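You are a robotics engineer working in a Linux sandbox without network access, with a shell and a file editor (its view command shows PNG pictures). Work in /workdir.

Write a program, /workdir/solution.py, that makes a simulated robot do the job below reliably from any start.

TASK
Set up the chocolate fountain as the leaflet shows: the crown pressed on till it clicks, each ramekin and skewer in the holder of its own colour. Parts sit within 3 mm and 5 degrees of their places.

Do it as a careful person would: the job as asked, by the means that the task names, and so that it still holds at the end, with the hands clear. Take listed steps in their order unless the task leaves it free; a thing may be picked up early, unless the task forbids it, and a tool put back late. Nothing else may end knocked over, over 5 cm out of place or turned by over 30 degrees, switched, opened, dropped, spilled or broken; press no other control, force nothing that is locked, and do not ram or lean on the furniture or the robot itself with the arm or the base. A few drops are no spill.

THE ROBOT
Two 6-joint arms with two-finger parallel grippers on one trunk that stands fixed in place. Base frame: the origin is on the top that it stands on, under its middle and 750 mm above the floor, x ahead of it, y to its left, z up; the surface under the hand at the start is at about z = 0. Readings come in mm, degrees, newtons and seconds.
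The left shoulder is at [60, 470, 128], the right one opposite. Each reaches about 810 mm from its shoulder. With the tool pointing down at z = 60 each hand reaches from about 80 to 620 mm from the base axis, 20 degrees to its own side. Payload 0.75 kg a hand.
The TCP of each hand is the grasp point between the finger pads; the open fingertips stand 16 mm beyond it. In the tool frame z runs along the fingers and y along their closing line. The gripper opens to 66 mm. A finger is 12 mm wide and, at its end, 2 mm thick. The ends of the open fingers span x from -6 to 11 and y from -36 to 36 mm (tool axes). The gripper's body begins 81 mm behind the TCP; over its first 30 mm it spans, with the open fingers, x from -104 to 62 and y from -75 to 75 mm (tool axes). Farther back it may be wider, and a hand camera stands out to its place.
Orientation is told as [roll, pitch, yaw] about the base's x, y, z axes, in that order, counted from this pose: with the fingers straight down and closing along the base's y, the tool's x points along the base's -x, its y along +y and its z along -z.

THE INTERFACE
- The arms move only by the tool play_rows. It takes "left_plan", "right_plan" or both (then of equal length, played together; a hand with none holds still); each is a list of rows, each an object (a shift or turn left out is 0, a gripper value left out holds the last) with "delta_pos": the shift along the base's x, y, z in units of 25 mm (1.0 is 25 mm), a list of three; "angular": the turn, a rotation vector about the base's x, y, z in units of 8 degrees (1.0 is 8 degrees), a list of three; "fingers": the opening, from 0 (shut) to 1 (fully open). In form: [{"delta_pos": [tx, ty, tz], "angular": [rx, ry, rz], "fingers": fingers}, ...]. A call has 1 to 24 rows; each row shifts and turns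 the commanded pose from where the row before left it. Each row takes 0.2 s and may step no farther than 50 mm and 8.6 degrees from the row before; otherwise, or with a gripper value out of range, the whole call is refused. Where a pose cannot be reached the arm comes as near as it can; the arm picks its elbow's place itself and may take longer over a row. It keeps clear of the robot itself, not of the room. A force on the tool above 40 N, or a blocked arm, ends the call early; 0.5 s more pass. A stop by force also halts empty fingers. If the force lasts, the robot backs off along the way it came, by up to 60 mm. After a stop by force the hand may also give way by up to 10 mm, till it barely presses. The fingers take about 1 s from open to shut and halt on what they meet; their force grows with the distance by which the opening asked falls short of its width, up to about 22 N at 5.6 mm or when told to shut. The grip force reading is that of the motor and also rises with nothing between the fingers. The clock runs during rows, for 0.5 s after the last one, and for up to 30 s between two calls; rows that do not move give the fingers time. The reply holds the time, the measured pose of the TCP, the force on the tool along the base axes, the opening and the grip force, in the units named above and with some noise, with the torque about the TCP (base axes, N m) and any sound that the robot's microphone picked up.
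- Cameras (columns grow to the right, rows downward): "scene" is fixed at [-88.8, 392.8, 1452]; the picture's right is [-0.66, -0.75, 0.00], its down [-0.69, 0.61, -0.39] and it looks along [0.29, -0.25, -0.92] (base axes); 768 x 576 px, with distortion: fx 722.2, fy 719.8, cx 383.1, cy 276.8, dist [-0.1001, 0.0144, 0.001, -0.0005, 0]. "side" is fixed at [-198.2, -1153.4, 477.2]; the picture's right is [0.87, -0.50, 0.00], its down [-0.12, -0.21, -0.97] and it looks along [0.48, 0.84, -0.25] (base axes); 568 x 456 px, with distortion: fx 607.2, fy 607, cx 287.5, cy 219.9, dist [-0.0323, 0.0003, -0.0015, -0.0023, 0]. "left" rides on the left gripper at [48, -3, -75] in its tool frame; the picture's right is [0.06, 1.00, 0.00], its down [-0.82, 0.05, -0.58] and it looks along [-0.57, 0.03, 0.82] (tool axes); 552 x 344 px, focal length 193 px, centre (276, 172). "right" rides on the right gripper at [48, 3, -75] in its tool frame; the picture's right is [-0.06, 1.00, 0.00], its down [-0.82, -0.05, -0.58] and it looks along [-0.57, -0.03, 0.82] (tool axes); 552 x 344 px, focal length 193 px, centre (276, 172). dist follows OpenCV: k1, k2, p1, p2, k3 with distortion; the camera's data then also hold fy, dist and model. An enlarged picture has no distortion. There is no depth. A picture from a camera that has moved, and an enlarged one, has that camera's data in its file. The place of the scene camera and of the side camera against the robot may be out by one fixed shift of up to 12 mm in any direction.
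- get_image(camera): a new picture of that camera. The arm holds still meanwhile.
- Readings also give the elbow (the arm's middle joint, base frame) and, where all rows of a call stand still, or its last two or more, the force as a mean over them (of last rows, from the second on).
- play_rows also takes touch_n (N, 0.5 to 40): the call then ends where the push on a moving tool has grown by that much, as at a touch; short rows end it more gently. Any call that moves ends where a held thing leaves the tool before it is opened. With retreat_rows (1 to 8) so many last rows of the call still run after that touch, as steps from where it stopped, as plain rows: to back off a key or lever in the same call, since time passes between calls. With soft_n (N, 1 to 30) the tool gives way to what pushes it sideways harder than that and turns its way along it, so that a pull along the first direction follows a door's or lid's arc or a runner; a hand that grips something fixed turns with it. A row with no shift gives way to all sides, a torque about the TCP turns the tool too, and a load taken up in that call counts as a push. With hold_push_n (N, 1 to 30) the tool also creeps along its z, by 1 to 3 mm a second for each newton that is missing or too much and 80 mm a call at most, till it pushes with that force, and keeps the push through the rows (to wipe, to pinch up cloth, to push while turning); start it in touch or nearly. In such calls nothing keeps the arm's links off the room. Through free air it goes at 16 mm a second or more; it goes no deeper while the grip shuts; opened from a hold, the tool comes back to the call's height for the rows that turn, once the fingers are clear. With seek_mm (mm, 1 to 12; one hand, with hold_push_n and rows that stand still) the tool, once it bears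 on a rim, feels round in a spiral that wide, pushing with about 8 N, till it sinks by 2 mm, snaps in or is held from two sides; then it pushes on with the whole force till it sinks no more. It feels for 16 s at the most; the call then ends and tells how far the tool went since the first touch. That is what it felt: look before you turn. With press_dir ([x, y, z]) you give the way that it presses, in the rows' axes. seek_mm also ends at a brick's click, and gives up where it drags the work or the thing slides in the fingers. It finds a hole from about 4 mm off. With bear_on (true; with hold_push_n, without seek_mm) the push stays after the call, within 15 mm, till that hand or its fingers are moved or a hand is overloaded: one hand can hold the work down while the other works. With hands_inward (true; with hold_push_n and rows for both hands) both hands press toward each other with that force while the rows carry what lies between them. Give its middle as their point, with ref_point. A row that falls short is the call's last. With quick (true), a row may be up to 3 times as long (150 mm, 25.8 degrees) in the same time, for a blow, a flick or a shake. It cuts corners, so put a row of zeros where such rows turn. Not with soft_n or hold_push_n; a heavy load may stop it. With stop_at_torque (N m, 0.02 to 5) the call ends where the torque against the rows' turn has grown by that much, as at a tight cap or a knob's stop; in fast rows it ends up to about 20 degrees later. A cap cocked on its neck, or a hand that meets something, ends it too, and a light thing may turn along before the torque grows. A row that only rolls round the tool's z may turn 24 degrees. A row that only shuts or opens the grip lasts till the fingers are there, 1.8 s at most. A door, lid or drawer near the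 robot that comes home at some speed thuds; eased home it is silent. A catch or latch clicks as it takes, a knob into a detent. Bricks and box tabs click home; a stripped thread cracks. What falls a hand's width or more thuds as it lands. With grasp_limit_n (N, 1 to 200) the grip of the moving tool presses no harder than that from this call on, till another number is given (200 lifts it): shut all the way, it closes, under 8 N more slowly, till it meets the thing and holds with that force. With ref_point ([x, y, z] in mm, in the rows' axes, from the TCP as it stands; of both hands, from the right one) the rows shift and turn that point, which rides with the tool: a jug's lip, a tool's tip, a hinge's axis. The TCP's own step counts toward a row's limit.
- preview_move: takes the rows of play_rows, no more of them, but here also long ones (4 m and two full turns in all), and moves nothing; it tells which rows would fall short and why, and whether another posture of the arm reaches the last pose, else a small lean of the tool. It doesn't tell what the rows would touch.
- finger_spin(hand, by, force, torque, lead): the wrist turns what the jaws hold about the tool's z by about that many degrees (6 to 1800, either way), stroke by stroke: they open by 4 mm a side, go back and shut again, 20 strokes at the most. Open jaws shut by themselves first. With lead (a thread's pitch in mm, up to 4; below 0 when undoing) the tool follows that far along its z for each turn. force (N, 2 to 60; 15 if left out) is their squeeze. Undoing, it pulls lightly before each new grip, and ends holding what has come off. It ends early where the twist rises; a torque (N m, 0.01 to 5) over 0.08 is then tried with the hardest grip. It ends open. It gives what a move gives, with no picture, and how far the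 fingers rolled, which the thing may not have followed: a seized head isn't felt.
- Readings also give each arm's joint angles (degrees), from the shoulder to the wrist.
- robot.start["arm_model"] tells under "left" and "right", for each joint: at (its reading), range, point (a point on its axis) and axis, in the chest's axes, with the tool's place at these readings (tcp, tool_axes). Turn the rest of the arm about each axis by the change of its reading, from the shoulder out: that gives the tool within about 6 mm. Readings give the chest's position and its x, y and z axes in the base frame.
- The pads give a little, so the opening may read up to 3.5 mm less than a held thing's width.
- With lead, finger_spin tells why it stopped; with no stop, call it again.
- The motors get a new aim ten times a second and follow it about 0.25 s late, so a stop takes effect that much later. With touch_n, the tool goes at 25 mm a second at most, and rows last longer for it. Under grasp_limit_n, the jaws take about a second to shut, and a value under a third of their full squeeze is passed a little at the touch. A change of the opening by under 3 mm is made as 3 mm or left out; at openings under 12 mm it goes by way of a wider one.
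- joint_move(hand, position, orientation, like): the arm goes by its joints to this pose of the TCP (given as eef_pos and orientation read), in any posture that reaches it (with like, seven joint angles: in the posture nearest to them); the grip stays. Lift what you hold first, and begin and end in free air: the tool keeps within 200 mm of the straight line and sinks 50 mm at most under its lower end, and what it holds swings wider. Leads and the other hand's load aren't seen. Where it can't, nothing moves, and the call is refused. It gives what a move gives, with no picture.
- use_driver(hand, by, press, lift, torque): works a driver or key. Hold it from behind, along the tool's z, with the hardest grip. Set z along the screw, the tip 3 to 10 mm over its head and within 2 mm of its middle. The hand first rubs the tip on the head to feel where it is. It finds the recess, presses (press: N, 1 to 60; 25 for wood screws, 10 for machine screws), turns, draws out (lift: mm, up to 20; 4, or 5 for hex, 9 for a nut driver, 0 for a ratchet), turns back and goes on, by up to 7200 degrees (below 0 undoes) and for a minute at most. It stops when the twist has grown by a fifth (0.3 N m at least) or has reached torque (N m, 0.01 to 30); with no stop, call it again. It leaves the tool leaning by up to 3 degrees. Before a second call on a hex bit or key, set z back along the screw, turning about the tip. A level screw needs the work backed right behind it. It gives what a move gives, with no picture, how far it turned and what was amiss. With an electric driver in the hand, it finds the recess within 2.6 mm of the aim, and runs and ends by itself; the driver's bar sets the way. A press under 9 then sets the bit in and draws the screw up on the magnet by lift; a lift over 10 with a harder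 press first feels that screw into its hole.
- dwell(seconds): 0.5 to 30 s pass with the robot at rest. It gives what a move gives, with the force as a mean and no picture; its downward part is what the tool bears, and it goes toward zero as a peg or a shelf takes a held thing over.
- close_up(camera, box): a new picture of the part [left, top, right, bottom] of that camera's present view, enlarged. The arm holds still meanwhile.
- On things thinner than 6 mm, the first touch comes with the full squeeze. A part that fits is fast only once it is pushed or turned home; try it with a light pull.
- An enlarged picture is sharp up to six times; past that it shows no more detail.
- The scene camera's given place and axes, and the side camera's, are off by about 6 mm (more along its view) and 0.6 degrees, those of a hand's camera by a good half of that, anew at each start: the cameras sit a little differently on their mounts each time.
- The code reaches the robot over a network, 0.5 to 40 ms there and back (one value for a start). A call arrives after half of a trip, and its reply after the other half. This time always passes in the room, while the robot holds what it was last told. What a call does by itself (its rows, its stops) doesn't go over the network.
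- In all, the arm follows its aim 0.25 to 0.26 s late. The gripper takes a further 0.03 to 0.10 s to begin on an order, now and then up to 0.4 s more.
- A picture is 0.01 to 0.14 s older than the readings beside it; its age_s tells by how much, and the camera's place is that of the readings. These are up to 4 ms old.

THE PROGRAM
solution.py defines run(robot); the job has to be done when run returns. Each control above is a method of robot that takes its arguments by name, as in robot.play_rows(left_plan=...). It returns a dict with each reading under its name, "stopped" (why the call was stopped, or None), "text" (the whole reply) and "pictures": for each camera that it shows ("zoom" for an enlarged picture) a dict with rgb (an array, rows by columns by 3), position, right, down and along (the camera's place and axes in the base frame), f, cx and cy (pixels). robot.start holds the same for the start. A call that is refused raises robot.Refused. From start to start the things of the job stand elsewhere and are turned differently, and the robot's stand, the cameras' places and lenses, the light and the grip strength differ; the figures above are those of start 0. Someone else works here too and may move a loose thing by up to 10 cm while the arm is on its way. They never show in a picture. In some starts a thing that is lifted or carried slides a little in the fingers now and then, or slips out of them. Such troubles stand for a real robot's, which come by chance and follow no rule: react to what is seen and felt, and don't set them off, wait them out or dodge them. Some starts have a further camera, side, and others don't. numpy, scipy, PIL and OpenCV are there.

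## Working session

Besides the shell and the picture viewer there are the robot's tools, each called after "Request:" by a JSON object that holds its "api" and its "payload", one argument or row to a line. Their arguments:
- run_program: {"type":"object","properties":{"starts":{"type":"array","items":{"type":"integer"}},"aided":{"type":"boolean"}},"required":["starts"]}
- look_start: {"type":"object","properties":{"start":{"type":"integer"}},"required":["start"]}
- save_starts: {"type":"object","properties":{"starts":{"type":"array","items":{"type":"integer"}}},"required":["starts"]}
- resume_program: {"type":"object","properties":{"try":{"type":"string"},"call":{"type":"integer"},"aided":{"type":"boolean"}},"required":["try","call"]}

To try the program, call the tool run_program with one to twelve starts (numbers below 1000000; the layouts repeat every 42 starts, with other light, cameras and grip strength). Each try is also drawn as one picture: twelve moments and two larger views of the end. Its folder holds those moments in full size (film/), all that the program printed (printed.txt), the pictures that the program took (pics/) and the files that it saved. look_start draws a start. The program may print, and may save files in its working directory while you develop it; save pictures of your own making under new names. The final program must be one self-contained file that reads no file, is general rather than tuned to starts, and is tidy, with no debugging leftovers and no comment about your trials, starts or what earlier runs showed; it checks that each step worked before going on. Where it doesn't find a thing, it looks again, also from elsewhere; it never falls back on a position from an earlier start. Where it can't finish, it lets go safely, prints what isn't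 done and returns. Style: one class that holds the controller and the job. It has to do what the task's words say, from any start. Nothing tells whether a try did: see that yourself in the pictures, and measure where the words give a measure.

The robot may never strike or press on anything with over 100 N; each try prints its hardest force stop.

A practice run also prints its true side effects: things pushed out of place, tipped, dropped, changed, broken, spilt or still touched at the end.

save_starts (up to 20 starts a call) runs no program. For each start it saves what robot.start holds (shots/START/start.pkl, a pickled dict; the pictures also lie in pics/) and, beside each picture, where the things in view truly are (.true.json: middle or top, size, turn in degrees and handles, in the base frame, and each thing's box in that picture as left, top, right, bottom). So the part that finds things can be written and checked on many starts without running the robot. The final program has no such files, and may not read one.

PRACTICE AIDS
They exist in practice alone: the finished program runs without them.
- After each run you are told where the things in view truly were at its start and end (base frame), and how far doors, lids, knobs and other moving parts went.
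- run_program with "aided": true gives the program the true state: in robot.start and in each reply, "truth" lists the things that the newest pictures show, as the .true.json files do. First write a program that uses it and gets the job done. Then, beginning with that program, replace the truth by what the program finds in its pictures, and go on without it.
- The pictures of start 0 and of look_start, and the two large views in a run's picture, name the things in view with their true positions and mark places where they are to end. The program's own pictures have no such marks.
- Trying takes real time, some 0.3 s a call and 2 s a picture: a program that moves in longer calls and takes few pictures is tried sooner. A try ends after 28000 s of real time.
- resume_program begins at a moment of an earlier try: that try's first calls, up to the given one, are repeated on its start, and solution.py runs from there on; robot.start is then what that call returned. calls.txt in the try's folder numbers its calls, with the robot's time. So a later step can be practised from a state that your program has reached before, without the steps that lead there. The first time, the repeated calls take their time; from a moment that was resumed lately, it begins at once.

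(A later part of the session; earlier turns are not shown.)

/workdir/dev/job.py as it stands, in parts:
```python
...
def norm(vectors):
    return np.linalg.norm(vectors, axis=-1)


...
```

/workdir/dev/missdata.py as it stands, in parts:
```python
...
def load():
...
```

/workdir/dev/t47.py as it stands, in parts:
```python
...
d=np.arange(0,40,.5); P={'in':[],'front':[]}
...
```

Request:
{"api": "run_program", "payload": {
  "starts": [178,179,180,181,182,183]
}}

```text
start 178: the program ran to its end; ended at 1317 s after 1039 calls; force stops 0; side effects: none; picture: runs/057_start178/film.png
truly, at the start (base frame, mm): fountain base middle [347.0, 71.0, 54.0], turned -90.0 degrees; fountain basin middle [406.0, 308.0, 32.0], turned -90.0 degrees; auger middle [447.0, 443.0, 95.0], turned -90.0 degrees; fountain tower middle [360.0, -129.0, 77.0], turned -90.0 degrees; large tier middle [285.0, 459.0, 27.0], turned -6.0 degrees; medium tier middle [273.0, 309.0, 25.0], turned 92.0 degrees; small tier middle [486.0, -383.0, 12.0], turned 50.0 degrees; strawberry ramekin middle [208.0, -123.0, 34.0], turned -148.0 degrees; sponge ramekin middle [268.0, -212.0, 34.0], turned -90.0 degrees; marshmallow ramekin middle [212.0, -300.0, 34.0], turned 167.0 degrees; dipping skewer middle [455.0, -143.0, 88.0], turned -90.0 degrees; dipping skewer middle [452.0, -302.0, 88.0], turned -90.0 degrees; dipping skewer middle [452.0, -224.0, 88.0], turned -90.0 degrees; dipping skewer middle [455.0, -108.0, 88.0], turned -90.0 degrees; dipping skewer middle [456.0, -261.0, 88.0], turned -90.0 degrees; dipping skewer middle [455.0, -186.0, 88.0], turned -90.0 degrees
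truly, at the end (base frame, mm): fountain base middle [347.0, 71.0, 54.0], turned -90.0 degrees; fountain basin middle [346.0, 72.0, 98.0], turned -120.0 degrees; auger middle [346.0, 71.0, 153.0], turned -140.0 degrees; fountain tower middle [346.0, 71.0, 147.0], turned -82.0 degrees; large tier middle [345.0, 71.0, 136.0], turned -56.0 degrees; medium tier middle [345.0, 71.0, 165.0], turned 82.0 degrees; small tier middle [346.0, 71.0, 191.0], turned 60.0 degrees; strawberry ramekin middle [270.0, 144.0, 46.0], turned -128.0 degrees; sponge ramekin middle [242.0, 72.0, 46.0], turned -90.0 degrees; marshmallow ramekin middle [271.0, -1.0, 46.0], turned -173.0 degrees; dipping skewer middle [354.0, 190.0, 88.0], turned 42.0 degrees; dipping skewer middle [400.0, 181.0, 88.0], turned 25.0 degrees; dipping skewer middle [432.0, 157.0, 88.0], turned 42.0 degrees; dipping skewer middle [432.0, -14.0, 88.0], turned -123.0 degrees; dipping skewer middle [400.0, -36.0, 88.0], turned -70.0 degrees; dipping skewer middle [354.0, -47.0, 88.0], turned -73.0 degrees
The fountain is set up.

start 179: the program ran to its end; ended at 1036 s after 843 calls; force stops 0; side effects: none; picture: runs/057_start179/film.png
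truly, at the start (base frame, mm): fountain base middle [347.0, -29.0, 54.0], turned -90.0 degrees; fountain basin middle [406.0, 208.0, 32.0], turned -90.0 degrees; auger middle [447.0, 343.0, 95.0], turned -90.0 degrees; fountain tower middle [360.0, -229.0, 77.0], turned -90.0 degrees; large tier middle [309.0, 372.0, 27.0], turned -76.0 degrees; medium tier middle [255.0, 183.0, 25.0], turned -90.0 degrees; small tier middle [360.0, -317.0, 24.0], turned -90.0 degrees; strawberry ramekin middle [195.0, -237.0, 34.0], turned -98.0 degrees; sponge ramekin middle [268.0, -312.0, 34.0], turned -90.0 degrees; marshmallow ramekin middle [231.0, -418.0, 34.0], turned -25.0 degrees; dipping skewer middle [455.0, -243.0, 88.0], turned -90.0 degrees; dipping skewer middle [452.0, -402.0, 88.0], turned -90.0 degrees; dipping skewer middle [452.0, -324.0, 88.0], turned -90.0 degrees; dipping skewer middle [455.0, -208.0, 88.0], turned -90.0 degrees; dipping skewer middle [456.0, -361.0, 88.0], turned -90.0 degrees; dipping skewer middle [455.0, -286.0, 88.0], turned -90.0 degrees
truly, at the end (base frame, mm): fountain base middle [347.0, -28.0, 54.0], turned -90.0 degrees; fountain basin middle [347.0, -27.0, 98.0], turned -110.0 degrees; auger middle [347.0, -28.0, 153.0], turned -132.0 degrees; fountain tower middle [348.0, -26.0, 147.0], turned -60.0 degrees; large tier middle [348.0, -26.0, 136.0], turned -136.0 degrees; medium tier middle [348.0, -26.0, 165.0], turned -100.0 degrees; small tier middle [348.0, -27.0, 191.0], turned -61.0 degrees; strawberry ramekin middle [272.0, 45.0, 46.0], turned -48.0 degrees; sponge ramekin middle [242.0, -29.0, 46.0], turned -80.0 degrees; marshmallow ramekin middle [272.0, -102.0, 46.0], turned 5.0 degrees; dipping skewer middle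 [355.0, 93.0, 88.0], turned 11.0 degrees; dipping skewer middle [399.0, 80.0, 88.0], turned 18.0 degrees; dipping skewer middle [431.0, 54.0, 88.0], turned 30.0 degrees; dipping skewer middle [432.0, -110.0, 88.0], turned -131.0 degrees; dipping skewer middle [396.0, -138.0, 88.0], turned -77.0 degrees; dipping skewer middle [354.0, -149.0, 88.0], turned -65.0 degrees
The fountain is set up.

start 180: the program ran to its end; ended at 1280 s after 1016 calls; force stops 0; side effects: none; picture: runs/057_start180/film.png
truly, at the start (base frame, mm): fountain base middle [397.0, 21.0, 54.0], turned -90.0 degrees; fountain basin middle [456.0, 258.0, 32.0], turned -90.0 degrees; auger middle [497.0, 393.0, 95.0], turned -90.0 degrees; fountain tower middle [403.0, -195.0, 77.0], turned -57.0 degrees; large tier middle [255.0, 378.0, 27.0], turned -102.0 degrees; medium tier middle [305.0, 233.0, 25.0], turned -90.0 degrees; small tier middle [486.0, -453.0, 12.0], turned -46.0 degrees; strawberry ramekin middle [206.0, -208.0, 27.0], turned -88.0 degrees; sponge ramekin middle [318.0, -262.0, 34.0], turned -90.0 degrees; marshmallow ramekin middle [266.0, -389.0, 34.0], turned 118.0 degrees; dipping skewer middle [505.0, -194.0, 88.0], turned -90.0 degrees; dipping skewer middle [502.0, -352.0, 88.0], turned -90.0 degrees; dipping skewer middle [502.0, -274.0, 88.0], turned -90.0 degrees; dipping skewer middle [505.0, -158.0, 88.0], turned -90.0 degrees; dipping skewer middle [506.0, -312.0, 88.0], turned -90.0 degrees; dipping skewer middle [505.0, -236.0, 88.0], turned -90.0 degrees
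truly, at the end (base frame, mm): fountain base middle [397.0, 21.0, 54.0], turned -90.0 degrees; fountain basin middle [399.0, 21.0, 98.0], turned -109.0 degrees; auger middle [398.0, 21.0, 153.0], turned -133.0 degrees; fountain tower middle [399.0, 21.0, 147.0], turned 52.0 degrees; large tier middle [400.0, 21.0, 136.0], turned -152.0 degrees; medium tier middle [399.0, 20.0, 165.0], turned -81.0 degrees; small tier middle [399.0, 21.0, 191.0], turned -27.0 degrees; strawberry ramekin middle [322.0, 95.0, 46.0], turned 12.0 degrees; sponge ramekin middle [292.0, 20.0, 46.0], turned -80.0 degrees; marshmallow ramekin middle [322.0, -52.0, 46.0], turned 158.0 degrees; dipping skewer middle [404.0, 142.0, 88.0], turned 23.0 degrees; dipping skewer middle [446.0, 131.0, 88.0], turned 40.0 degrees; dipping skewer middle [482.0, 105.0, 88.0], turned 46.0 degrees; dipping skewer middle [482.0, -63.0, 88.0], turned -131.0 degrees; dipping skewer middle [446.0, -89.0, 88.0], turned -80.0 degrees; dipping skewer middle [406.0, -96.0, 88.0], turned -68.0 degrees
The fountain is set up.

start 181: the program ran to its end; ended at 995 s after 741 calls; force stops 0; side effects: none; picture: runs/057_start181/film.png
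truly, at the start (base frame, mm): fountain base middle [347.0, 71.0, 54.0], turned -90.0 degrees; fountain basin middle [406.0, 308.0, 32.0], turned -90.0 degrees; auger middle [447.0, 443.0, 95.0], turned -90.0 degrees; fountain tower middle [360.0, -129.0, 77.0], turned -90.0 degrees; large tier middle [230.0, 477.0, 24.0], turned 131.0 degrees; medium tier middle [255.0, 283.0, 25.0], turned -90.0 degrees; small tier middle [360.0, -217.0, 24.0], turned -90.0 degrees; strawberry ramekin middle [155.0, -126.0, 27.0], turned 92.0 degrees; sponge ramekin middle [263.0, -225.0, 34.0], turned -160.0 degrees; marshmallow ramekin middle [228.0, -308.0, 34.0], turned 172.0 degrees; dipping skewer middle [455.0, -143.0, 88.0], turned -90.0 degrees; dipping skewer middle [452.0, -302.0, 88.0], turned -90.0 degrees; dipping skewer middle [452.0, -224.0, 88.0], turned -90.0 degrees; dipping skewer middle [455.0, -108.0, 88.0], turned -90.0 degrees; dipping skewer middle [456.0, -261.0, 88.0], turned -90.0 degrees; dipping skewer middle [455.0, -186.0, 88.0], turned -90.0 degrees
truly, at the end (base frame, mm): fountain base middle [347.0, 71.0, 54.0], turned -90.0 degrees; fountain basin middle [346.0, 71.0, 98.0], turned -120.0 degrees; auger middle [347.0, 71.0, 153.0], turned -135.0 degrees; fountain tower middle [346.0, 71.0, 147.0], turned -80.0 degrees; large tier middle [346.0, 70.0, 136.0], turned -60.0 degrees; medium tier middle [346.0, 70.0, 165.0], turned -102.0 degrees; small tier middle [346.0, 70.0, 191.0], turned -99.0 degrees; strawberry ramekin middle [271.0, 145.0, 46.0], turned -82.0 degrees; sponge ramekin middle [242.0, 72.0, 46.0], turned -161.0 degrees; marshmallow ramekin middle [271.0, -2.0, 46.0], turned -168.0 degrees; dipping skewer middle [354.0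, 191.0, 88.0], turned 31.0 degrees; dipping skewer middle [397.0, 182.0, 88.0], turned 24.0 degrees; dipping skewer middle [435.0, 153.0, 88.0], turned 43.0 degrees; dipping skewer middle [432.0, -14.0, 88.0], turned -124.0 degrees; dipping skewer middle [397.0, -39.0, 88.0], turned -68.0 degrees; dipping skewer middle [354.0, -49.0, 88.0], turned -74.0 degrees
The fountain is set up.

start 182: the program ran to its end; ended at 886 s after 684 calls; force stops 0; side effects: none; picture: runs/057_start182/film.png
truly, at the start (base frame, mm): fountain base middle [397.0, 21.0, 54.0], turned -90.0 degrees; fountain basin middle [456.0, 258.0, 32.0], turned -90.0 degrees; auger middle [497.0, 393.0, 95.0], turned -90.0 degrees; fountain tower middle [410.0, -179.0, 77.0], turned -90.0 degrees; large tier middle [274.0, 371.0, 27.0], turned 168.0 degrees; medium tier middle [289.0, 238.0, 25.0], turned 1.0 degrees; small tier middle [410.0, -267.0, 24.0], turned -90.0 degrees; strawberry ramekin middle [326.0, -196.0, 34.0], turned -104.0 degrees; sponge ramekin middle [265.0, -382.0, 34.0], turned -65.0 degrees; marshmallow ramekin middle [247.0, -230.0, 34.0], turned 0.0 degrees; dipping skewer middle [505.0, -194.0, 88.0], turned -90.0 degrees; dipping skewer middle [502.0, -352.0, 88.0], turned -90.0 degrees; dipping skewer middle [502.0, -274.0, 88.0], turned -90.0 degrees; dipping skewer middle [505.0, -158.0, 88.0], turned -90.0 degrees; dipping skewer middle [506.0, -312.0, 88.0], turned -90.0 degrees; dipping skewer middle [505.0, -236.0, 88.0], turned -90.0 degrees
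truly, at the end (base frame, mm): fountain base middle [397.0, 21.0, 54.0], turned -90.0 degrees; fountain basin middle [397.0, 23.0, 98.0], turned -110.0 degrees; auger middle [397.0, 22.0, 153.0], turned -132.0 degrees; fountain tower middle [397.0, 22.0, 147.0], turned 31.0 degrees; large tier middle [398.0, 22.0, 136.0], turned 147.0 degrees; medium tier middle [398.0, 22.0, 165.0], turned 19.0 degrees; small tier middle [398.0, 22.0, 191.0], turned -90.0 degrees; strawberry ramekin middle [322.0, 95.0, 46.0], turned -115.0 degrees; sponge ramekin middle [292.0, 22.0, 46.0], turned -35.0 degrees; marshmallow ramekin middle [321.0, -52.0, 46.0], turned 9.0 degrees; dipping skewer middle [404.0, 142.0, 88.0], turned 26.0 degrees; dipping skewer middle [447.0, 131.0, 88.0], turned 27.0 degrees; dipping skewer middle [482.0, 106.0, 88.0], turned 40.0 degrees; dipping skewer middle [481.0, -64.0, 88.0], turned -131.0 degrees; dipping skewer middle [449.0, -86.0, 88.0], turned -64.0 degrees; dipping skewer middle [404.0, -100.0, 88.0], turned -70.0 degrees
The fountain is set up.

start 183: the program ran to its end; ended at 1091 s after 840 calls; force stops 0; side effects: none; picture: runs/057_start183/film.png
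truly, at the start (base frame, mm): fountain base middle [347.0, 71.0, 54.0], turned -90.0 degrees; fountain basin middle [406.0, 308.0, 32.0], turned -90.0 degrees; auger middle [447.0, 443.0, 95.0], turned -90.0 degrees; fountain tower middle [360.0, -129.0, 77.0], turned -90.0 degrees; large tier middle [218.0, 433.0, 27.0], turned 11.0 degrees; medium tier middle [259.0, 294.0, 25.0], turned 5.0 degrees; small tier middle [360.0, -217.0, 24.0], turned -90.0 degrees; strawberry ramekin middle [280.0, -136.0, 34.0], turned 5.0 degrees; sponge ramekin middle [149.0, -298.0, 27.0], turned 97.0 degrees; marshmallow ramekin middle [232.0, -211.0, 34.0], turned -3.0 degrees; dipping skewer middle [455.0, -144.0, 88.0], turned -90.0 degrees; dipping skewer middle [452.0, -302.0, 88.0], turned -90.0 degrees; dipping skewer middle [452.0, -224.0, 88.0], turned -90.0 degrees; dipping skewer middle [455.0, -108.0, 88.0], turned -90.0 degrees; dipping skewer middle [456.0, -262.0, 88.0], turned -90.0 degrees; dipping skewer middle [455.0, -186.0, 88.0], turned -90.0 degrees
truly, at the end (base frame, mm): fountain base middle [347.0, 71.0, 54.0], turned -90.0 degrees; fountain basin middle [346.0, 70.0, 98.0], turned -120.0 degrees; auger middle [347.0, 70.0, 153.0], turned -140.0 degrees; fountain tower middle [346.0, 69.0, 147.0], turned -79.0 degrees; large tier middle [346.0, 69.0, 136.0], turned -167.0 degrees; medium tier middle [347.0, 69.0, 165.0], turned -12.0 degrees; small tier middle [346.0, 69.0, 191.0], turned -40.0 degrees; strawberry ramekin middle [271.0, 143.0, 46.0], turned 15.0 degrees; sponge ramekin middle [241.0, 70.0, 46.0], turned -101.0 degrees; marshmallow ramekin middle [271.0, -3.0, 46.0], turned 68.0 degrees; dipping skewer middle [354.0, 191.0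, 88.0], turned 21.0 degrees; dipping skewer middle [396.0, 180.0, 88.0], turned 28.0 degrees; dipping skewer middle [433.0, 155.0, 88.0], turned 23.0 degrees; dipping skewer middle [431.0, -14.0, 88.0], turned -120.0 degrees; dipping skewer middle [396.0, -39.0, 88.0], turned -68.0 degrees; dipping skewer middle [354.0, -50.0, 88.0], turned -57.0 degrees
The fountain is set up.
```

```bash
cd /workdir; for d in runs/057_start*; do echo == $d; cat $d/printed.txt; grep -v "play_rows$\|close_up$\|joint_move$" $d/calls.txt | head; done
```

```text
== runs/057_start178
The fountain is set up.
== runs/057_start179
The fountain is set up.
== runs/057_start180
The fountain is set up.
== runs/057_start181
The fountain is set up.
== runs/057_start182
The fountain is set up.
== runs/057_start183
The fountain is set up.
```

Request:
{"api": "run_program", "payload": {
  "starts": [184,185,186,187,188,190]
}}

```text
start 184: the program ran to its end; ended at 1189 s after 854 calls; force stops 0; side effects: none; picture: runs/058_start184/film.png
truly, at the start (base frame, mm): fountain base middle [347.0, 71.0, 54.0], turned -90.0 degrees; fountain basin middle [406.0, 308.0, 32.0], turned -90.0 degrees; auger middle [447.0, 443.0, 95.0], turned -90.0 degrees; fountain tower middle [360.0, -129.0, 77.0], turned -90.0 degrees; large tier middle [287.0, 494.0, 26.0], turned 106.0 degrees; medium tier middle [268.0, 292.0, 25.0], turned -96.0 degrees; small tier middle [359.0, -292.0, 24.0], turned -78.0 degrees; strawberry ramekin middle [147.0, -321.0, 27.0], turned 82.0 degrees; sponge ramekin middle [232.0, -214.0, 34.0], turned 36.0 degrees; marshmallow ramekin middle [243.0, -119.0, 34.0], turned 133.0 degrees; dipping skewer middle [455.0, -143.0, 88.0], turned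 -90.0 degrees; dipping skewer middle [452.0, -302.0, 88.0], turned -90.0 degrees; dipping skewer middle [452.0, -224.0, 88.0], turned -90.0 degrees; dipping skewer middle [455.0, -108.0, 88.0], turned -90.0 degrees; dipping skewer middle [456.0, -261.0, 88.0], turned -90.0 degrees; dipping skewer middle [455.0, -186.0, 88.0], turned -90.0 degrees
truly, at the end (base frame, mm): fountain base middle [347.0, 71.0, 54.0], turned -90.0 degrees; fountain basin middle [348.0, 69.0, 98.0], turned -110.0 degrees; auger middle [347.0, 71.0, 153.0], turned -142.0 degrees; fountain tower middle [348.0, 69.0, 147.0], turned -86.0 degrees; large tier middle [348.0, 68.0, 136.0], turned 24.0 degrees; medium tier middle [348.0, 68.0, 165.0], turned -107.0 degrees; small tier middle [348.0, 69.0, 191.0], turned 30.0 degrees; strawberry ramekin middle [272.0, 143.0, 46.0], turned 120.0 degrees; sponge ramekin middle [242.0, 71.0, 46.0], turned 26.0 degrees; marshmallow ramekin middle [271.0, -3.0, 46.0], turned 143.0 degrees; dipping skewer middle [354.0, 190.0, 88.0], turned 44.0 degrees; dipping skewer middle [396.0, 180.0, 88.0], turned 26.0 degrees; dipping skewer middle [435.0, 153.0, 88.0], turned 26.0 degrees; dipping skewer middle [432.0, -14.0, 88.0], turned -120.0 degrees; dipping skewer middle [397.0, -39.0, 88.0], turned -69.0 degrees; dipping skewer middle [353.0, -48.0, 88.0], turned -71.0 degrees
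The fountain is set up.

start 185: the program ran to its end; ended at 1789 s after 1463 calls; force stops 0; side effects: none; picture: runs/058_start185/film.png
truly, at the start (base frame, mm): fountain base middle [297.0, 71.0, 54.0], turned -90.0 degrees; fountain basin middle [356.0, 308.0, 32.0], turned -90.0 degrees; auger middle [397.0, 443.0, 95.0], turned -90.0 degrees; fountain tower middle [310.0, -129.0, 77.0], turned -90.0 degrees; large tier middle [252.0, 481.0, 27.0], turned 66.0 degrees; medium tier middle [167.0, 346.0, 25.0], turned 179.0 degrees; small tier middle [280.0, -204.0, 24.0], turned 94.0 degrees; strawberry ramekin middle [218.0, -124.0, 34.0], turned -90.0 degrees; sponge ramekin middle [125.0, -201.0, 28.0], turned -43.0 degrees; marshmallow ramekin middle [164.0, -312.0, 34.0], turned -9.0 degrees; dipping skewer middle [405.0, -144.0, 88.0], turned -90.0 degrees; dipping skewer middle [402.0, -302.0, 88.0], turned -90.0 degrees; dipping skewer middle [402.0, -224.0, 88.0], turned -90.0 degrees; dipping skewer middle [405.0, -108.0, 88.0], turned -90.0 degrees; dipping skewer middle [406.0, -262.0, 88.0], turned -90.0 degrees; dipping skewer middle [405.0, -186.0, 88.0], turned -90.0 degrees
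truly, at the end (base frame, mm): fountain base middle [297.0, 71.0, 54.0], turned -90.0 degrees; fountain basin middle [298.0, 71.0, 98.0], turned -120.0 degrees; auger middle [298.0, 71.0, 153.0], turned -136.0 degrees; fountain tower middle [298.0, 70.0, 147.0], turned -82.0 degrees; large tier middle [299.0, 70.0, 136.0], turned 8.0 degrees; medium tier middle [299.0, 70.0, 165.0], turned 140.0 degrees; small tier middle [298.0, 70.0, 191.0], turned 106.0 degrees; strawberry ramekin middle [223.0, 144.0, 46.0], turned -70.0 degrees; sponge ramekin middle [192.0, 71.0, 46.0], turned -101.0 degrees; marshmallow ramekin middle [222.0, -3.0, 46.0], turned -18.0 degrees; dipping skewer middle [304.0, 188.0, 88.0], turned 12.0 degrees; dipping skewer middle [346.0, 181.0, 88.0], turned 44.0 degrees; dipping skewer middle [384.0, 152.0, 88.0], turned 43.0 degrees; dipping skewer middle [385.0, -11.0, 88.0], turned -108.0 degrees; dipping skewer middle [350.0, -36.0, 88.0], turned -57.0 degrees; dipping skewer middle [305.0, -50.0, 88.0], turned -73.0 degrees
Not in place: skewer, skewer - it would not stay in place

start 186: the program ran to its end; ended at 1507 s after 1144 calls; force stops 0; side effects: none; picture: runs/058_start186/film.png
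truly, at the start (base frame, mm): fountain base middle [347.0, 71.0, 54.0], turned -90.0 degrees; fountain basin middle [406.0, 308.0, 32.0], turned -90.0 degrees; auger middle [447.0, 443.0, 95.0], turned -90.0 degrees; fountain tower middle [360.0, -129.0, 77.0], turned -90.0 degrees; large tier middle [312.0, 504.0, 24.0], turned 134.0 degrees; medium tier middle [195.0, 324.0, 25.0], turned 48.0 degrees; small tier middle [345.0, -247.0, 24.0], turned -162.0 degrees; strawberry ramekin middle [288.0, -341.0, 34.0], turned 54.0 degrees; sponge ramekin middle [202.0, -143.0, 34.0], turned 114.0 degrees; marshmallow ramekin middle [157.0, -329.0, 27.0], turned -87.0 degrees; dipping skewer middle [455.0, -143.0, 88.0], turned -90.0 degrees; dipping skewer middle [452.0, -302.0, 88.0], turned -90.0 degrees; dipping skewer middle [452.0, -224.0, 88.0], turned -90.0 degrees; dipping skewer middle [455.0, -108.0, 88.0], turned -90.0 degrees; dipping skewer middle [456.0, -261.0, 88.0], turned -90.0 degrees; dipping skewer middle [455.0, -186.0, 88.0], turned -90.0 degrees
truly, at the end (base frame, mm): fountain base middle [347.0, 71.0, 54.0], turned -90.0 degrees; fountain basin middle [348.0, 72.0, 98.0], turned -179.0 degrees; auger middle [347.0, 71.0, 153.0], turned -134.0 degrees; fountain tower middle [348.0, 72.0, 147.0], turned -83.0 degrees; large tier middle [349.0, 72.0, 136.0], turned 50.0 degrees; medium tier middle [348.0, 73.0, 165.0], turned 29.0 degrees; small tier middle [349.0, 72.0, 191.0], turned -172.0 degrees; strawberry ramekin middle [272.0, 145.0, 46.0], turned 17.0 degrees; sponge ramekin middle [243.0, 72.0, 46.0], turned 74.0 degrees; marshmallow ramekin middle [272.0, -1.0, 46.0], turned 91.0 degrees; dipping skewer middle [355.0, 192.0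, 88.0], turned 7.0 degrees; dipping skewer middle [398.0, 181.0, 88.0], turned 29.0 degrees; dipping skewer middle [432.0, 156.0, 88.0], turned 40.0 degrees; dipping skewer middle [434.0, -11.0, 88.0], turned -122.0 degrees; dipping skewer middle [397.0, -35.0, 88.0], turned -71.0 degrees; dipping skewer middle [357.0, -47.0, 88.0], turned -75.0 degrees
The fountain is set up.

start 187: the program ran to its end; ended at 1088 s after 850 calls; force stops 0; side effects: none; picture: runs/058_start187/film.png
truly, at the start (base frame, mm): fountain base middle [397.0, 71.0, 54.0], turned -90.0 degrees; fountain basin middle [456.0, 308.0, 32.0], turned -90.0 degrees; auger middle [497.0, 443.0, 95.0], turned -90.0 degrees; fountain tower middle [425.0, -133.0, 77.0], turned -86.0 degrees; large tier middle [357.0, 426.0, 27.0], turned -90.0 degrees; medium tier middle [273.0, 270.0, 25.0], turned 3.0 degrees; small tier middle [410.0, -217.0, 24.0], turned -90.0 degrees; strawberry ramekin middle [323.0, -315.0, 34.0], turned 49.0 degrees; sponge ramekin middle [207.0, -249.0, 27.0], turned 82.0 degrees; marshmallow ramekin middle [319.0, -198.0, 34.0], turned 99.0 degrees; dipping skewer middle [505.0, -144.0, 88.0], turned -90.0 degrees; dipping skewer middle [502.0, -302.0, 88.0], turned -90.0 degrees; dipping skewer middle [502.0, -224.0, 88.0], turned -90.0 degrees; dipping skewer middle [505.0, -108.0, 88.0], turned -90.0 degrees; dipping skewer middle [506.0, -262.0, 88.0], turned -90.0 degrees; dipping skewer middle [505.0, -186.0, 88.0], turned -90.0 degrees
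truly, at the end (base frame, mm): fountain base middle [397.0, 71.0, 54.0], turned -90.0 degrees; fountain basin middle [396.0, 72.0, 98.0], turned -119.0 degrees; auger middle [397.0, 72.0, 153.0], turned -135.0 degrees; fountain tower middle [397.0, 72.0, 147.0], turned -30.0 degrees; large tier middle [398.0, 72.0, 136.0], turned -84.0 degrees; medium tier middle [397.0, 72.0, 165.0], turned 34.0 degrees; small tier middle [397.0, 72.0, 191.0], turned 40.0 degrees; strawberry ramekin middle [322.0, 145.0, 46.0], turned -51.0 degrees; sponge ramekin middle [292.0, 72.0, 46.0], turned -54.0 degrees; marshmallow ramekin middle [321.0, -2.0, 46.0], turned 110.0 degrees; dipping skewer middle [403.0, 192.0, 88.0], turned 2.0 degrees; dipping skewer middle [446.0, 182.0, 88.0], turned 20.0 degrees; dipping skewer middle [484.0, 153.0, 88.0], turned 41.0 degrees; dipping skewer middle [482.0, -13.0, 88.0], turned -127.0 degrees; dipping skewer middle [446.0, -39.0, 88.0], turned -85.0 degrees; dipping skewer middle [406.0, -51.0, 88.0], turned -69.0 degrees
The fountain is set up.

start 188: the program ran to its end; ended at 1280 s after 999 calls; force stops 0; side effects: none; picture: runs/058_start188/film.png
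truly, at the start (base frame, mm): fountain base middle [347.0, 71.0, 54.0], turned -90.0 degrees; fountain basin middle [406.0, 308.0, 32.0], turned -90.0 degrees; auger middle [447.0, 443.0, 95.0], turned -90.0 degrees; fountain tower middle [360.0, -129.0, 77.0], turned -90.0 degrees; large tier middle [307.0, 426.0, 27.0], turned -90.0 degrees; medium tier middle [198.0, 284.0, 25.0], turned -152.0 degrees; small tier middle [302.0, -311.0, 24.0], turned -151.0 degrees; strawberry ramekin middle [226.0, -136.0, 34.0], turned 17.0 degrees; sponge ramekin middle [268.0, -212.0, 34.0], turned -90.0 degrees; marshmallow ramekin middle [203.0, -312.0, 34.0], turned -107.0 degrees; dipping skewer middle [455.0, -143.0, 88.0], turned -90.0 degrees; dipping skewer middle [452.0, -302.0, 88.0], turned -90.0 degrees; dipping skewer middle [452.0, -224.0, 88.0], turned -90.0 degrees; dipping skewer middle [455.0, -108.0, 88.0], turned -90.0 degrees; dipping skewer middle [456.0, -262.0, 88.0], turned -90.0 degrees; dipping skewer middle [455.0, -186.0, 88.0], turned -90.0 degrees
truly, at the end (base frame, mm): fountain base middle [347.0, 71.0, 54.0], turned -90.0 degrees; fountain basin middle [346.0, 72.0, 98.0], turned -109.0 degrees; auger middle [347.0, 71.0, 153.0], turned -136.0 degrees; fountain tower middle [346.0, 72.0, 147.0], turned -81.0 degrees; large tier middle [346.0, 71.0, 136.0], turned -129.0 degrees; medium tier middle [345.0, 71.0, 165.0], turned -151.0 degrees; small tier middle [346.0, 72.0, 191.0], turned 160.0 degrees; strawberry ramekin middle [271.0, 143.0, 46.0], turned 46.0 degrees; sponge ramekin middle [242.0, 72.0, 46.0], turned -101.0 degrees; marshmallow ramekin middle [271.0, -1.0, 46.0], turned -86.0 degrees; dipping skewer middle [354.0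, 192.0, 88.0], turned 30.0 degrees; dipping skewer middle [399.0, 179.0, 88.0], turned 27.0 degrees; dipping skewer middle [434.0, 157.0, 88.0], turned 47.0 degrees; dipping skewer middle [432.0, -13.0, 88.0], turned -124.0 degrees; dipping skewer middle [397.0, -39.0, 88.0], turned -69.0 degrees; dipping skewer middle [354.0, -50.0, 88.0], turned -84.0 degrees
The fountain is set up.

start 190: the program ran to its end; ended at 1169 s after 950 calls; force stops 0; side effects: none; picture: runs/058_start190/film.png
truly, at the start (base frame, mm): fountain base middle [347.0, 71.0, 54.0], turned -90.0 degrees; fountain basin middle [406.0, 308.0, 32.0], turned -90.0 degrees; auger middle [447.0, 443.0, 95.0], turned -90.0 degrees; fountain tower middle [344.0, -114.0, 77.0], turned -2.0 degrees; large tier middle [301.0, 504.0, 24.0], turned 135.0 degrees; medium tier middle [255.0, 283.0, 25.0], turned -90.0 degrees; small tier middle [360.0, -217.0, 24.0], turned -90.0 degrees; strawberry ramekin middle [268.0, -124.0, 34.0], turned -90.0 degrees; sponge ramekin middle [268.0, -212.0, 34.0], turned -90.0 degrees; marshmallow ramekin middle [241.0, -284.0, 34.0], turned 13.0 degrees; dipping skewer middle [455.0, -143.0, 88.0], turned -90.0 degrees; dipping skewer middle [452.0, -302.0, 88.0], turned -90.0 degrees; dipping skewer middle [452.0, -224.0, 88.0], turned -90.0 degrees; dipping skewer middle [455.0, -108.0, 88.0], turned -90.0 degrees; dipping skewer middle [456.0, -261.0, 88.0], turned -90.0 degrees; dipping skewer middle [455.0, -186.0, 88.0], turned -90.0 degrees
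truly, at the end (base frame, mm): fountain base middle [347.0, 71.0, 54.0], turned -90.0 degrees; fountain basin middle [347.0, 70.0, 98.0], turned -121.0 degrees; auger middle [347.0, 71.0, 153.0], turned -137.0 degrees; fountain tower middle [348.0, 70.0, 147.0], turned 8.0 degrees; large tier middle [348.0, 69.0, 136.0], turned 53.0 degrees; medium tier middle [348.0, 69.0, 165.0], turned -101.0 degrees; small tier middle [348.0, 69.0, 191.0], turned -99.0 degrees; strawberry ramekin middle [272.0, 144.0, 46.0], turned -80.0 degrees; sponge ramekin middle [241.0, 71.0, 46.0], turned -89.0 degrees; marshmallow ramekin middle [271.0, -2.0, 46.0], turned 33.0 degrees; dipping skewer middle [357.0, 189.0, 88.0], turned 3.0 degrees; dipping skewer middle [399.0, 181.0, 88.0], turned 25.0 degrees; dipping skewer middle [435.0, 153.0, 88.0], turned 42.0 degrees; dipping skewer middle [432.0, -13.0, 88.0], turned -120.0 degrees; dipping skewer middle [399.0, -37.0, 88.0], turned -68.0 degrees; dipping skewer middle [354.0, -49.0, 88.0], turned -58.0 degrees
The fountain is set up.
```

```bash
cd /workdir; for d in runs/058_start*; do echo == $d; cat $d/printed.txt; done; ls runs/057_start178 runs/057_start178/film; ls runs/057_start178/pics | tail -4; ls runs/057_start178/pics | wc -l
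```

```text
== runs/058_start184
The fountain is set up.
== runs/058_start185
Not in place: skewer, skewer - it would not stay in place
== runs/058_start186
The fountain is set up.
== runs/058_start187
The fountain is set up.
== runs/058_start188
The fountain is set up.
== runs/058_start190
The fountain is set up.
runs/057_start178:
calls.txt
film
film.png
pics
printed.txt
solution.py

runs/057_start178/film:
00_0s.png
01_57s.png
02_91s.png
03_150s.png
04_212s.png
05_328s.png
06_452s.png
07_657s.png
08_772s.png
09_950s.png
10_1117s.png
11_1317s.png
995_zoom.json
995_zoom.png
998_zoom.json
998_zoom.png
686
```

```bash
cat > /tmp/chk.py <<'EOF'
import numpy as np
T={178:[(347,71),(346,72),(346,71),(346,71),(345,71),(345,71),(346,71),(270,144),(242,72),(271,-1),(354,190),(400,181),(432,157),(432,-14),(400,-36),(354,-47)],
179:[(347,-28),(347,-27),(347,-28),(348,-26),(348,-26),(348,-26),(348,-27),(272,45),(242,-29),(272,-102),(355,93),(399,80),(431,54),(432,-110),(396,-138),(354,-149)],
180:[(397,21),(399,21),(398,21),(399,21),(400,21),(399,20),(399,21),(322,95),(292,20),(322,-52),(404,142),(446,131),(482,105),(482,-63),(446,-89),(406,-96)],
181:[(347,71),(346,71),(347,71),(346,71),(346,70),(346,70),(346,70),(271,145),(242,72),(271,-2),(354,191),(397,182),(435,153),(432,-14),(397,-39),(354,-49)],
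182:[(397,21),(397,23),(397,22),(397,22),(398,22),(398,22),(398,22),(322,95),(292,22),(321,-52),(404,142),(447,131),(482,106),(481,-64),(449,-86),(404,-100)],
183:[(347,71),(346,70),(347,70),(346,69),(346,69),(347,69),(346,69),(271,143),(241,70),(271,-3),(354,191),(396,180),(433,155),(431,-14),(396,-39),(354,-50)],
184:[(347,71),(348,69),(347,71),(348,69),(348,68),(348,68),(348,69),(272,143),(242,71),(271,-3),(354,190),(396,180),(435,153),(432,-14),(397,-39),(353,-48)],
185:[(297,71),(298,71),(298,71),(298,70),(299,70),(299,70),(298,70),(223,144),(192,71),(222,-3),(304,188),(346,181),(384,152),(385,-11),(350,-36),(305,-50)],
186:[(347,71),(348,72),(347,71),(348,72),(349,72),(348,73),(349,72),(272,145),(243,72),(272,-1),(355,192),(398,181),(432,156),(434,-11),(397,-35),(357,-47)],
187:[(397,71),(396,72),(397,72),(397,72),(398,72),(397,72),(397,72),(322,145),(292,72),(321,-2),(403,192),(446,182),(484,153),(482,-13),(446,-39),(406,-51)],
188:[(347,71),(346,72),(347,71),(346,72),(346,71),(345,71),(346,72),(271,143),(242,72),(271,-1),(354,192),(399,179),(434,157),(432,-13),(397,-39),(354,-50)],
190:[(347,71),(347,70),(347,71),(348,70),(348,69),(348,69),(348,69),(272,144),(241,71),(271,-2),(357,189),(399,181),(435,153),(432,-13),(399,-37),(354,-49)]}
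pol=lambda r,a:(r*np.cos(np.radians(a)),r*np.sin(np.radians(a)))
nom=np.array([(0,0)]*6+[pol(105,a) for a in(136,180,-136)]+[pol(120,a) for a in(86,65,44,-44,-65,-86)])
np.set_printoptions(precision=1,suppress=True,linewidth=200)
for k,v in T.items():
    v=np.array(v,float); o=v[1:]-v[0]-nom; d=np.linalg.norm(o,axis=1); print(k,'stack',d[:6],'ram',d[6:9],'skew',d[9:])
EOF
python /tmp/chk.py; grep -n "^RINGS" /workdir/dev/job.py; cd /workdir; python - <<'EOF'
from PIL import Image
import glob
fs=sorted(glob.glob('runs/05[78]_start*/film/11_*.png')); ims=[Image.open(f) for f in fs]; print([i.size for i in ims][:2],len(fs))
print(Image.open('runs/058_start185/film.png').size)
EOF
tail -3 runs/058_start184/calls.txt; cat runs/058_start184/pics/$(ls runs/058_start184/pics | grep json | sort -n | tail -1)
```

```text
178 stack [1.4 1.  1.  2.  2.  1. ] ram [1.5 1.  1. ] skew [1.5 2.6 3.  2.1 2.9 2.2]
179 stack [1.  0.  2.2 2.2 2.2 1.4] ram [0.5 1.  1.2] skew [1.3 1.5 2.7 1.9 2.1 1.9]
180 stack [2.  1.  2.  3.  2.2 2. ] ram [1.2 1.  0.5] skew [1.9 2.1 1.5 1.5 2.1 2.8]
181 stack [1.  0.  1.  1.4 1.4 1.4] ram [1.2 1.  0.5] skew [1.4 2.4 2.2 2.1 1.4 1.4]
182 stack [2.  1.  1.  1.4 1.4 1.4] ram [1.2 1.  0.5] skew [1.9 1.4 2.1 2.8 2.2 1.9]
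183 stack [1.4 1.  2.2 2.2 2.  2.2] ram [1.  1.4 1.2] skew [1.4 1.7 0.7 2.8 2.1 1.9]
184 stack [2.2 0.  2.2 3.2 3.2 2.2] ram [1.1 0.  1.2] skew [1.5 1.7 2.2 2.1 1.4 2.5]
185 stack [1.  1.  1.4 2.2 2.2 1.4] ram [1.5 0.  1.2] skew [3.  2.1 2.5 2.2 2.9 1.3]
186 stack [1.4 0.  1.4 2.2 2.2 2.2] ram [1.2 1.4 1.1] skew [1.3 1.3 2.1 1.5 2.8 2.4]
187 stack [1.4 1.  1.  1.4 1.  1. ] ram [1.2 1.  0.5] skew [2.7 2.8 1.5 1.5 2.1 2.4]
188 stack [1.4 0.  1.4 1.  2.  1.4] ram [1. 1. 1.] skew [1.9 1.5 2.7 1.5 1.4 1.9]
190 stack [1.  0.  1.4 2.2 2.2 2.2] ram [0.5 1.  0.5] skew [2.4 1.8 2.2 1.5 1.5 1.4]
227:RINGS = [polar(105, degrees) for degrees in (136, 180, 224)]
[(640, 400), (640, 400)] 12
(1280, 1000)
852 1188.5 s close_up
853 1188.7 s close_up
854 1189.4 s close_up
{"position": [345.5, 261.9, 1511.6], "right": [-0.9932, 0.1168, 0.0], "down": [0.1158, 0.9841, -0.1346], "along": [-0.0157, -0.1336, -0.9909], "f": 2381.0, "cx": 501.7, "cy": 294.3, "age_s": 0.035}
```

View /workdir/runs/058_start185/film.png

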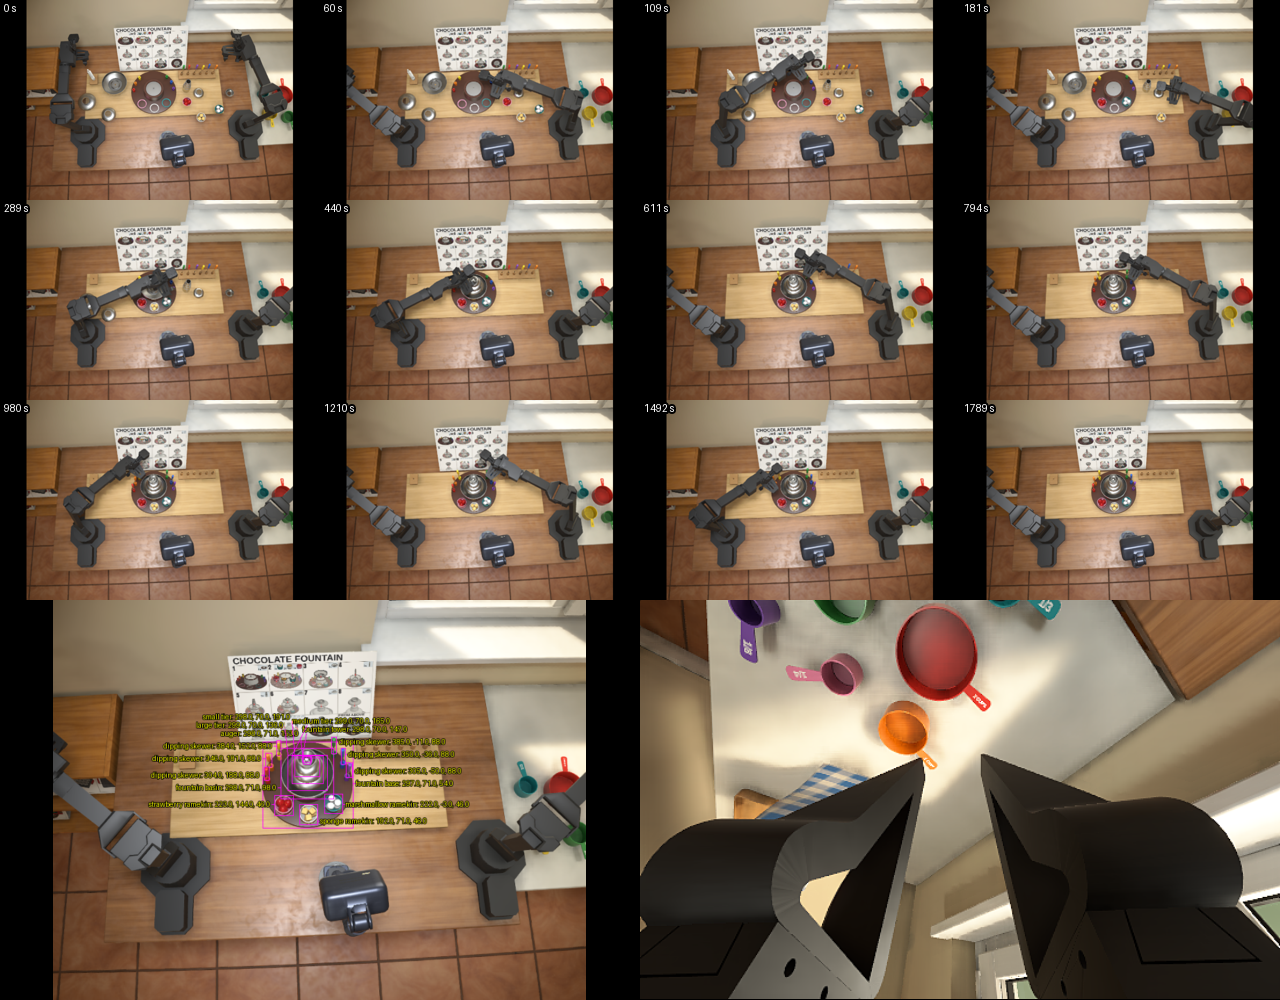

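```bash
cd /workdir; ls shots | head -50 | tr '\n' ' '; python - <<'EOF'
import glob,json
seen=set()
for f in sorted(glob.glob('/workdir/shots/*/pics/*scene*.true.json'))[:42]:
    t=json.load(open(f)); t=t if isinstance(t,list) else t.get('things',t)
    for x in t:
        if 'base' in str(x.get('name')): seen.add(str(x.get('middle')))
print(seen)
EOF
cat dev/last.py; python - <<'EOF'
import glob,json,os,cv2,numpy as np
tiles=[]
for d in sorted(glob.glob('/workdir/runs/05[78]_start*')):
    fs=sorted(glob.glob(d+'/pics/*_zoom.png'),key=lambda f:int(os.path.basename(f).split('_')[0]))
    im=cv2.imread(fs[-1]); im=cv2.resize(im,(480,360),interpolation=cv2.INTER_AREA); cv2.putText(im,d[-3:],(6,24),0,.8,(0,255,255),2); tiles.append(im)
cv2.imwrite('/workdir/dev/final_views.png',np.vstack([np.hstack(tiles[i:i+4]) for i in (0,4,8)]))
EOF
```

```text
0 1 10 11 12 13 14 15 16 17 18 19 2 20 21 22 23 24 25 26 27 28 29 3 30 31 32 33 34 35 36 37 38 39 4 40 41 42 43 5 6 7 8 9 {'None'}
import sys,glob,cv2,numpy as np
ims=[]
for d in sorted(sum((glob.glob('/workdir/runs/%s_start*'%r) for r in sys.argv[1:]),[])):
    f=sorted(glob.glob(d+'/pics/*.png'),key=lambda p:int(p.split('/')[-1].split('_')[0]))[-1]
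    im=cv2.imread(f); h,w=im.shape[:2]; im=cv2.resize(im,(520,390),interpolation=cv2.INTER_AREA)
    cv2.putText(im,d.split('_')[-1],(5,20),0,.6,(0,255,255),2); ims.append(im)
while len(ims)%3: ims.append(0*ims[0])
cv2.imwrite('/workdir/dev/m.png',np.vstack([np.hstack(ims[i:i+3]) for i in range(0,len(ims),3)]))
```

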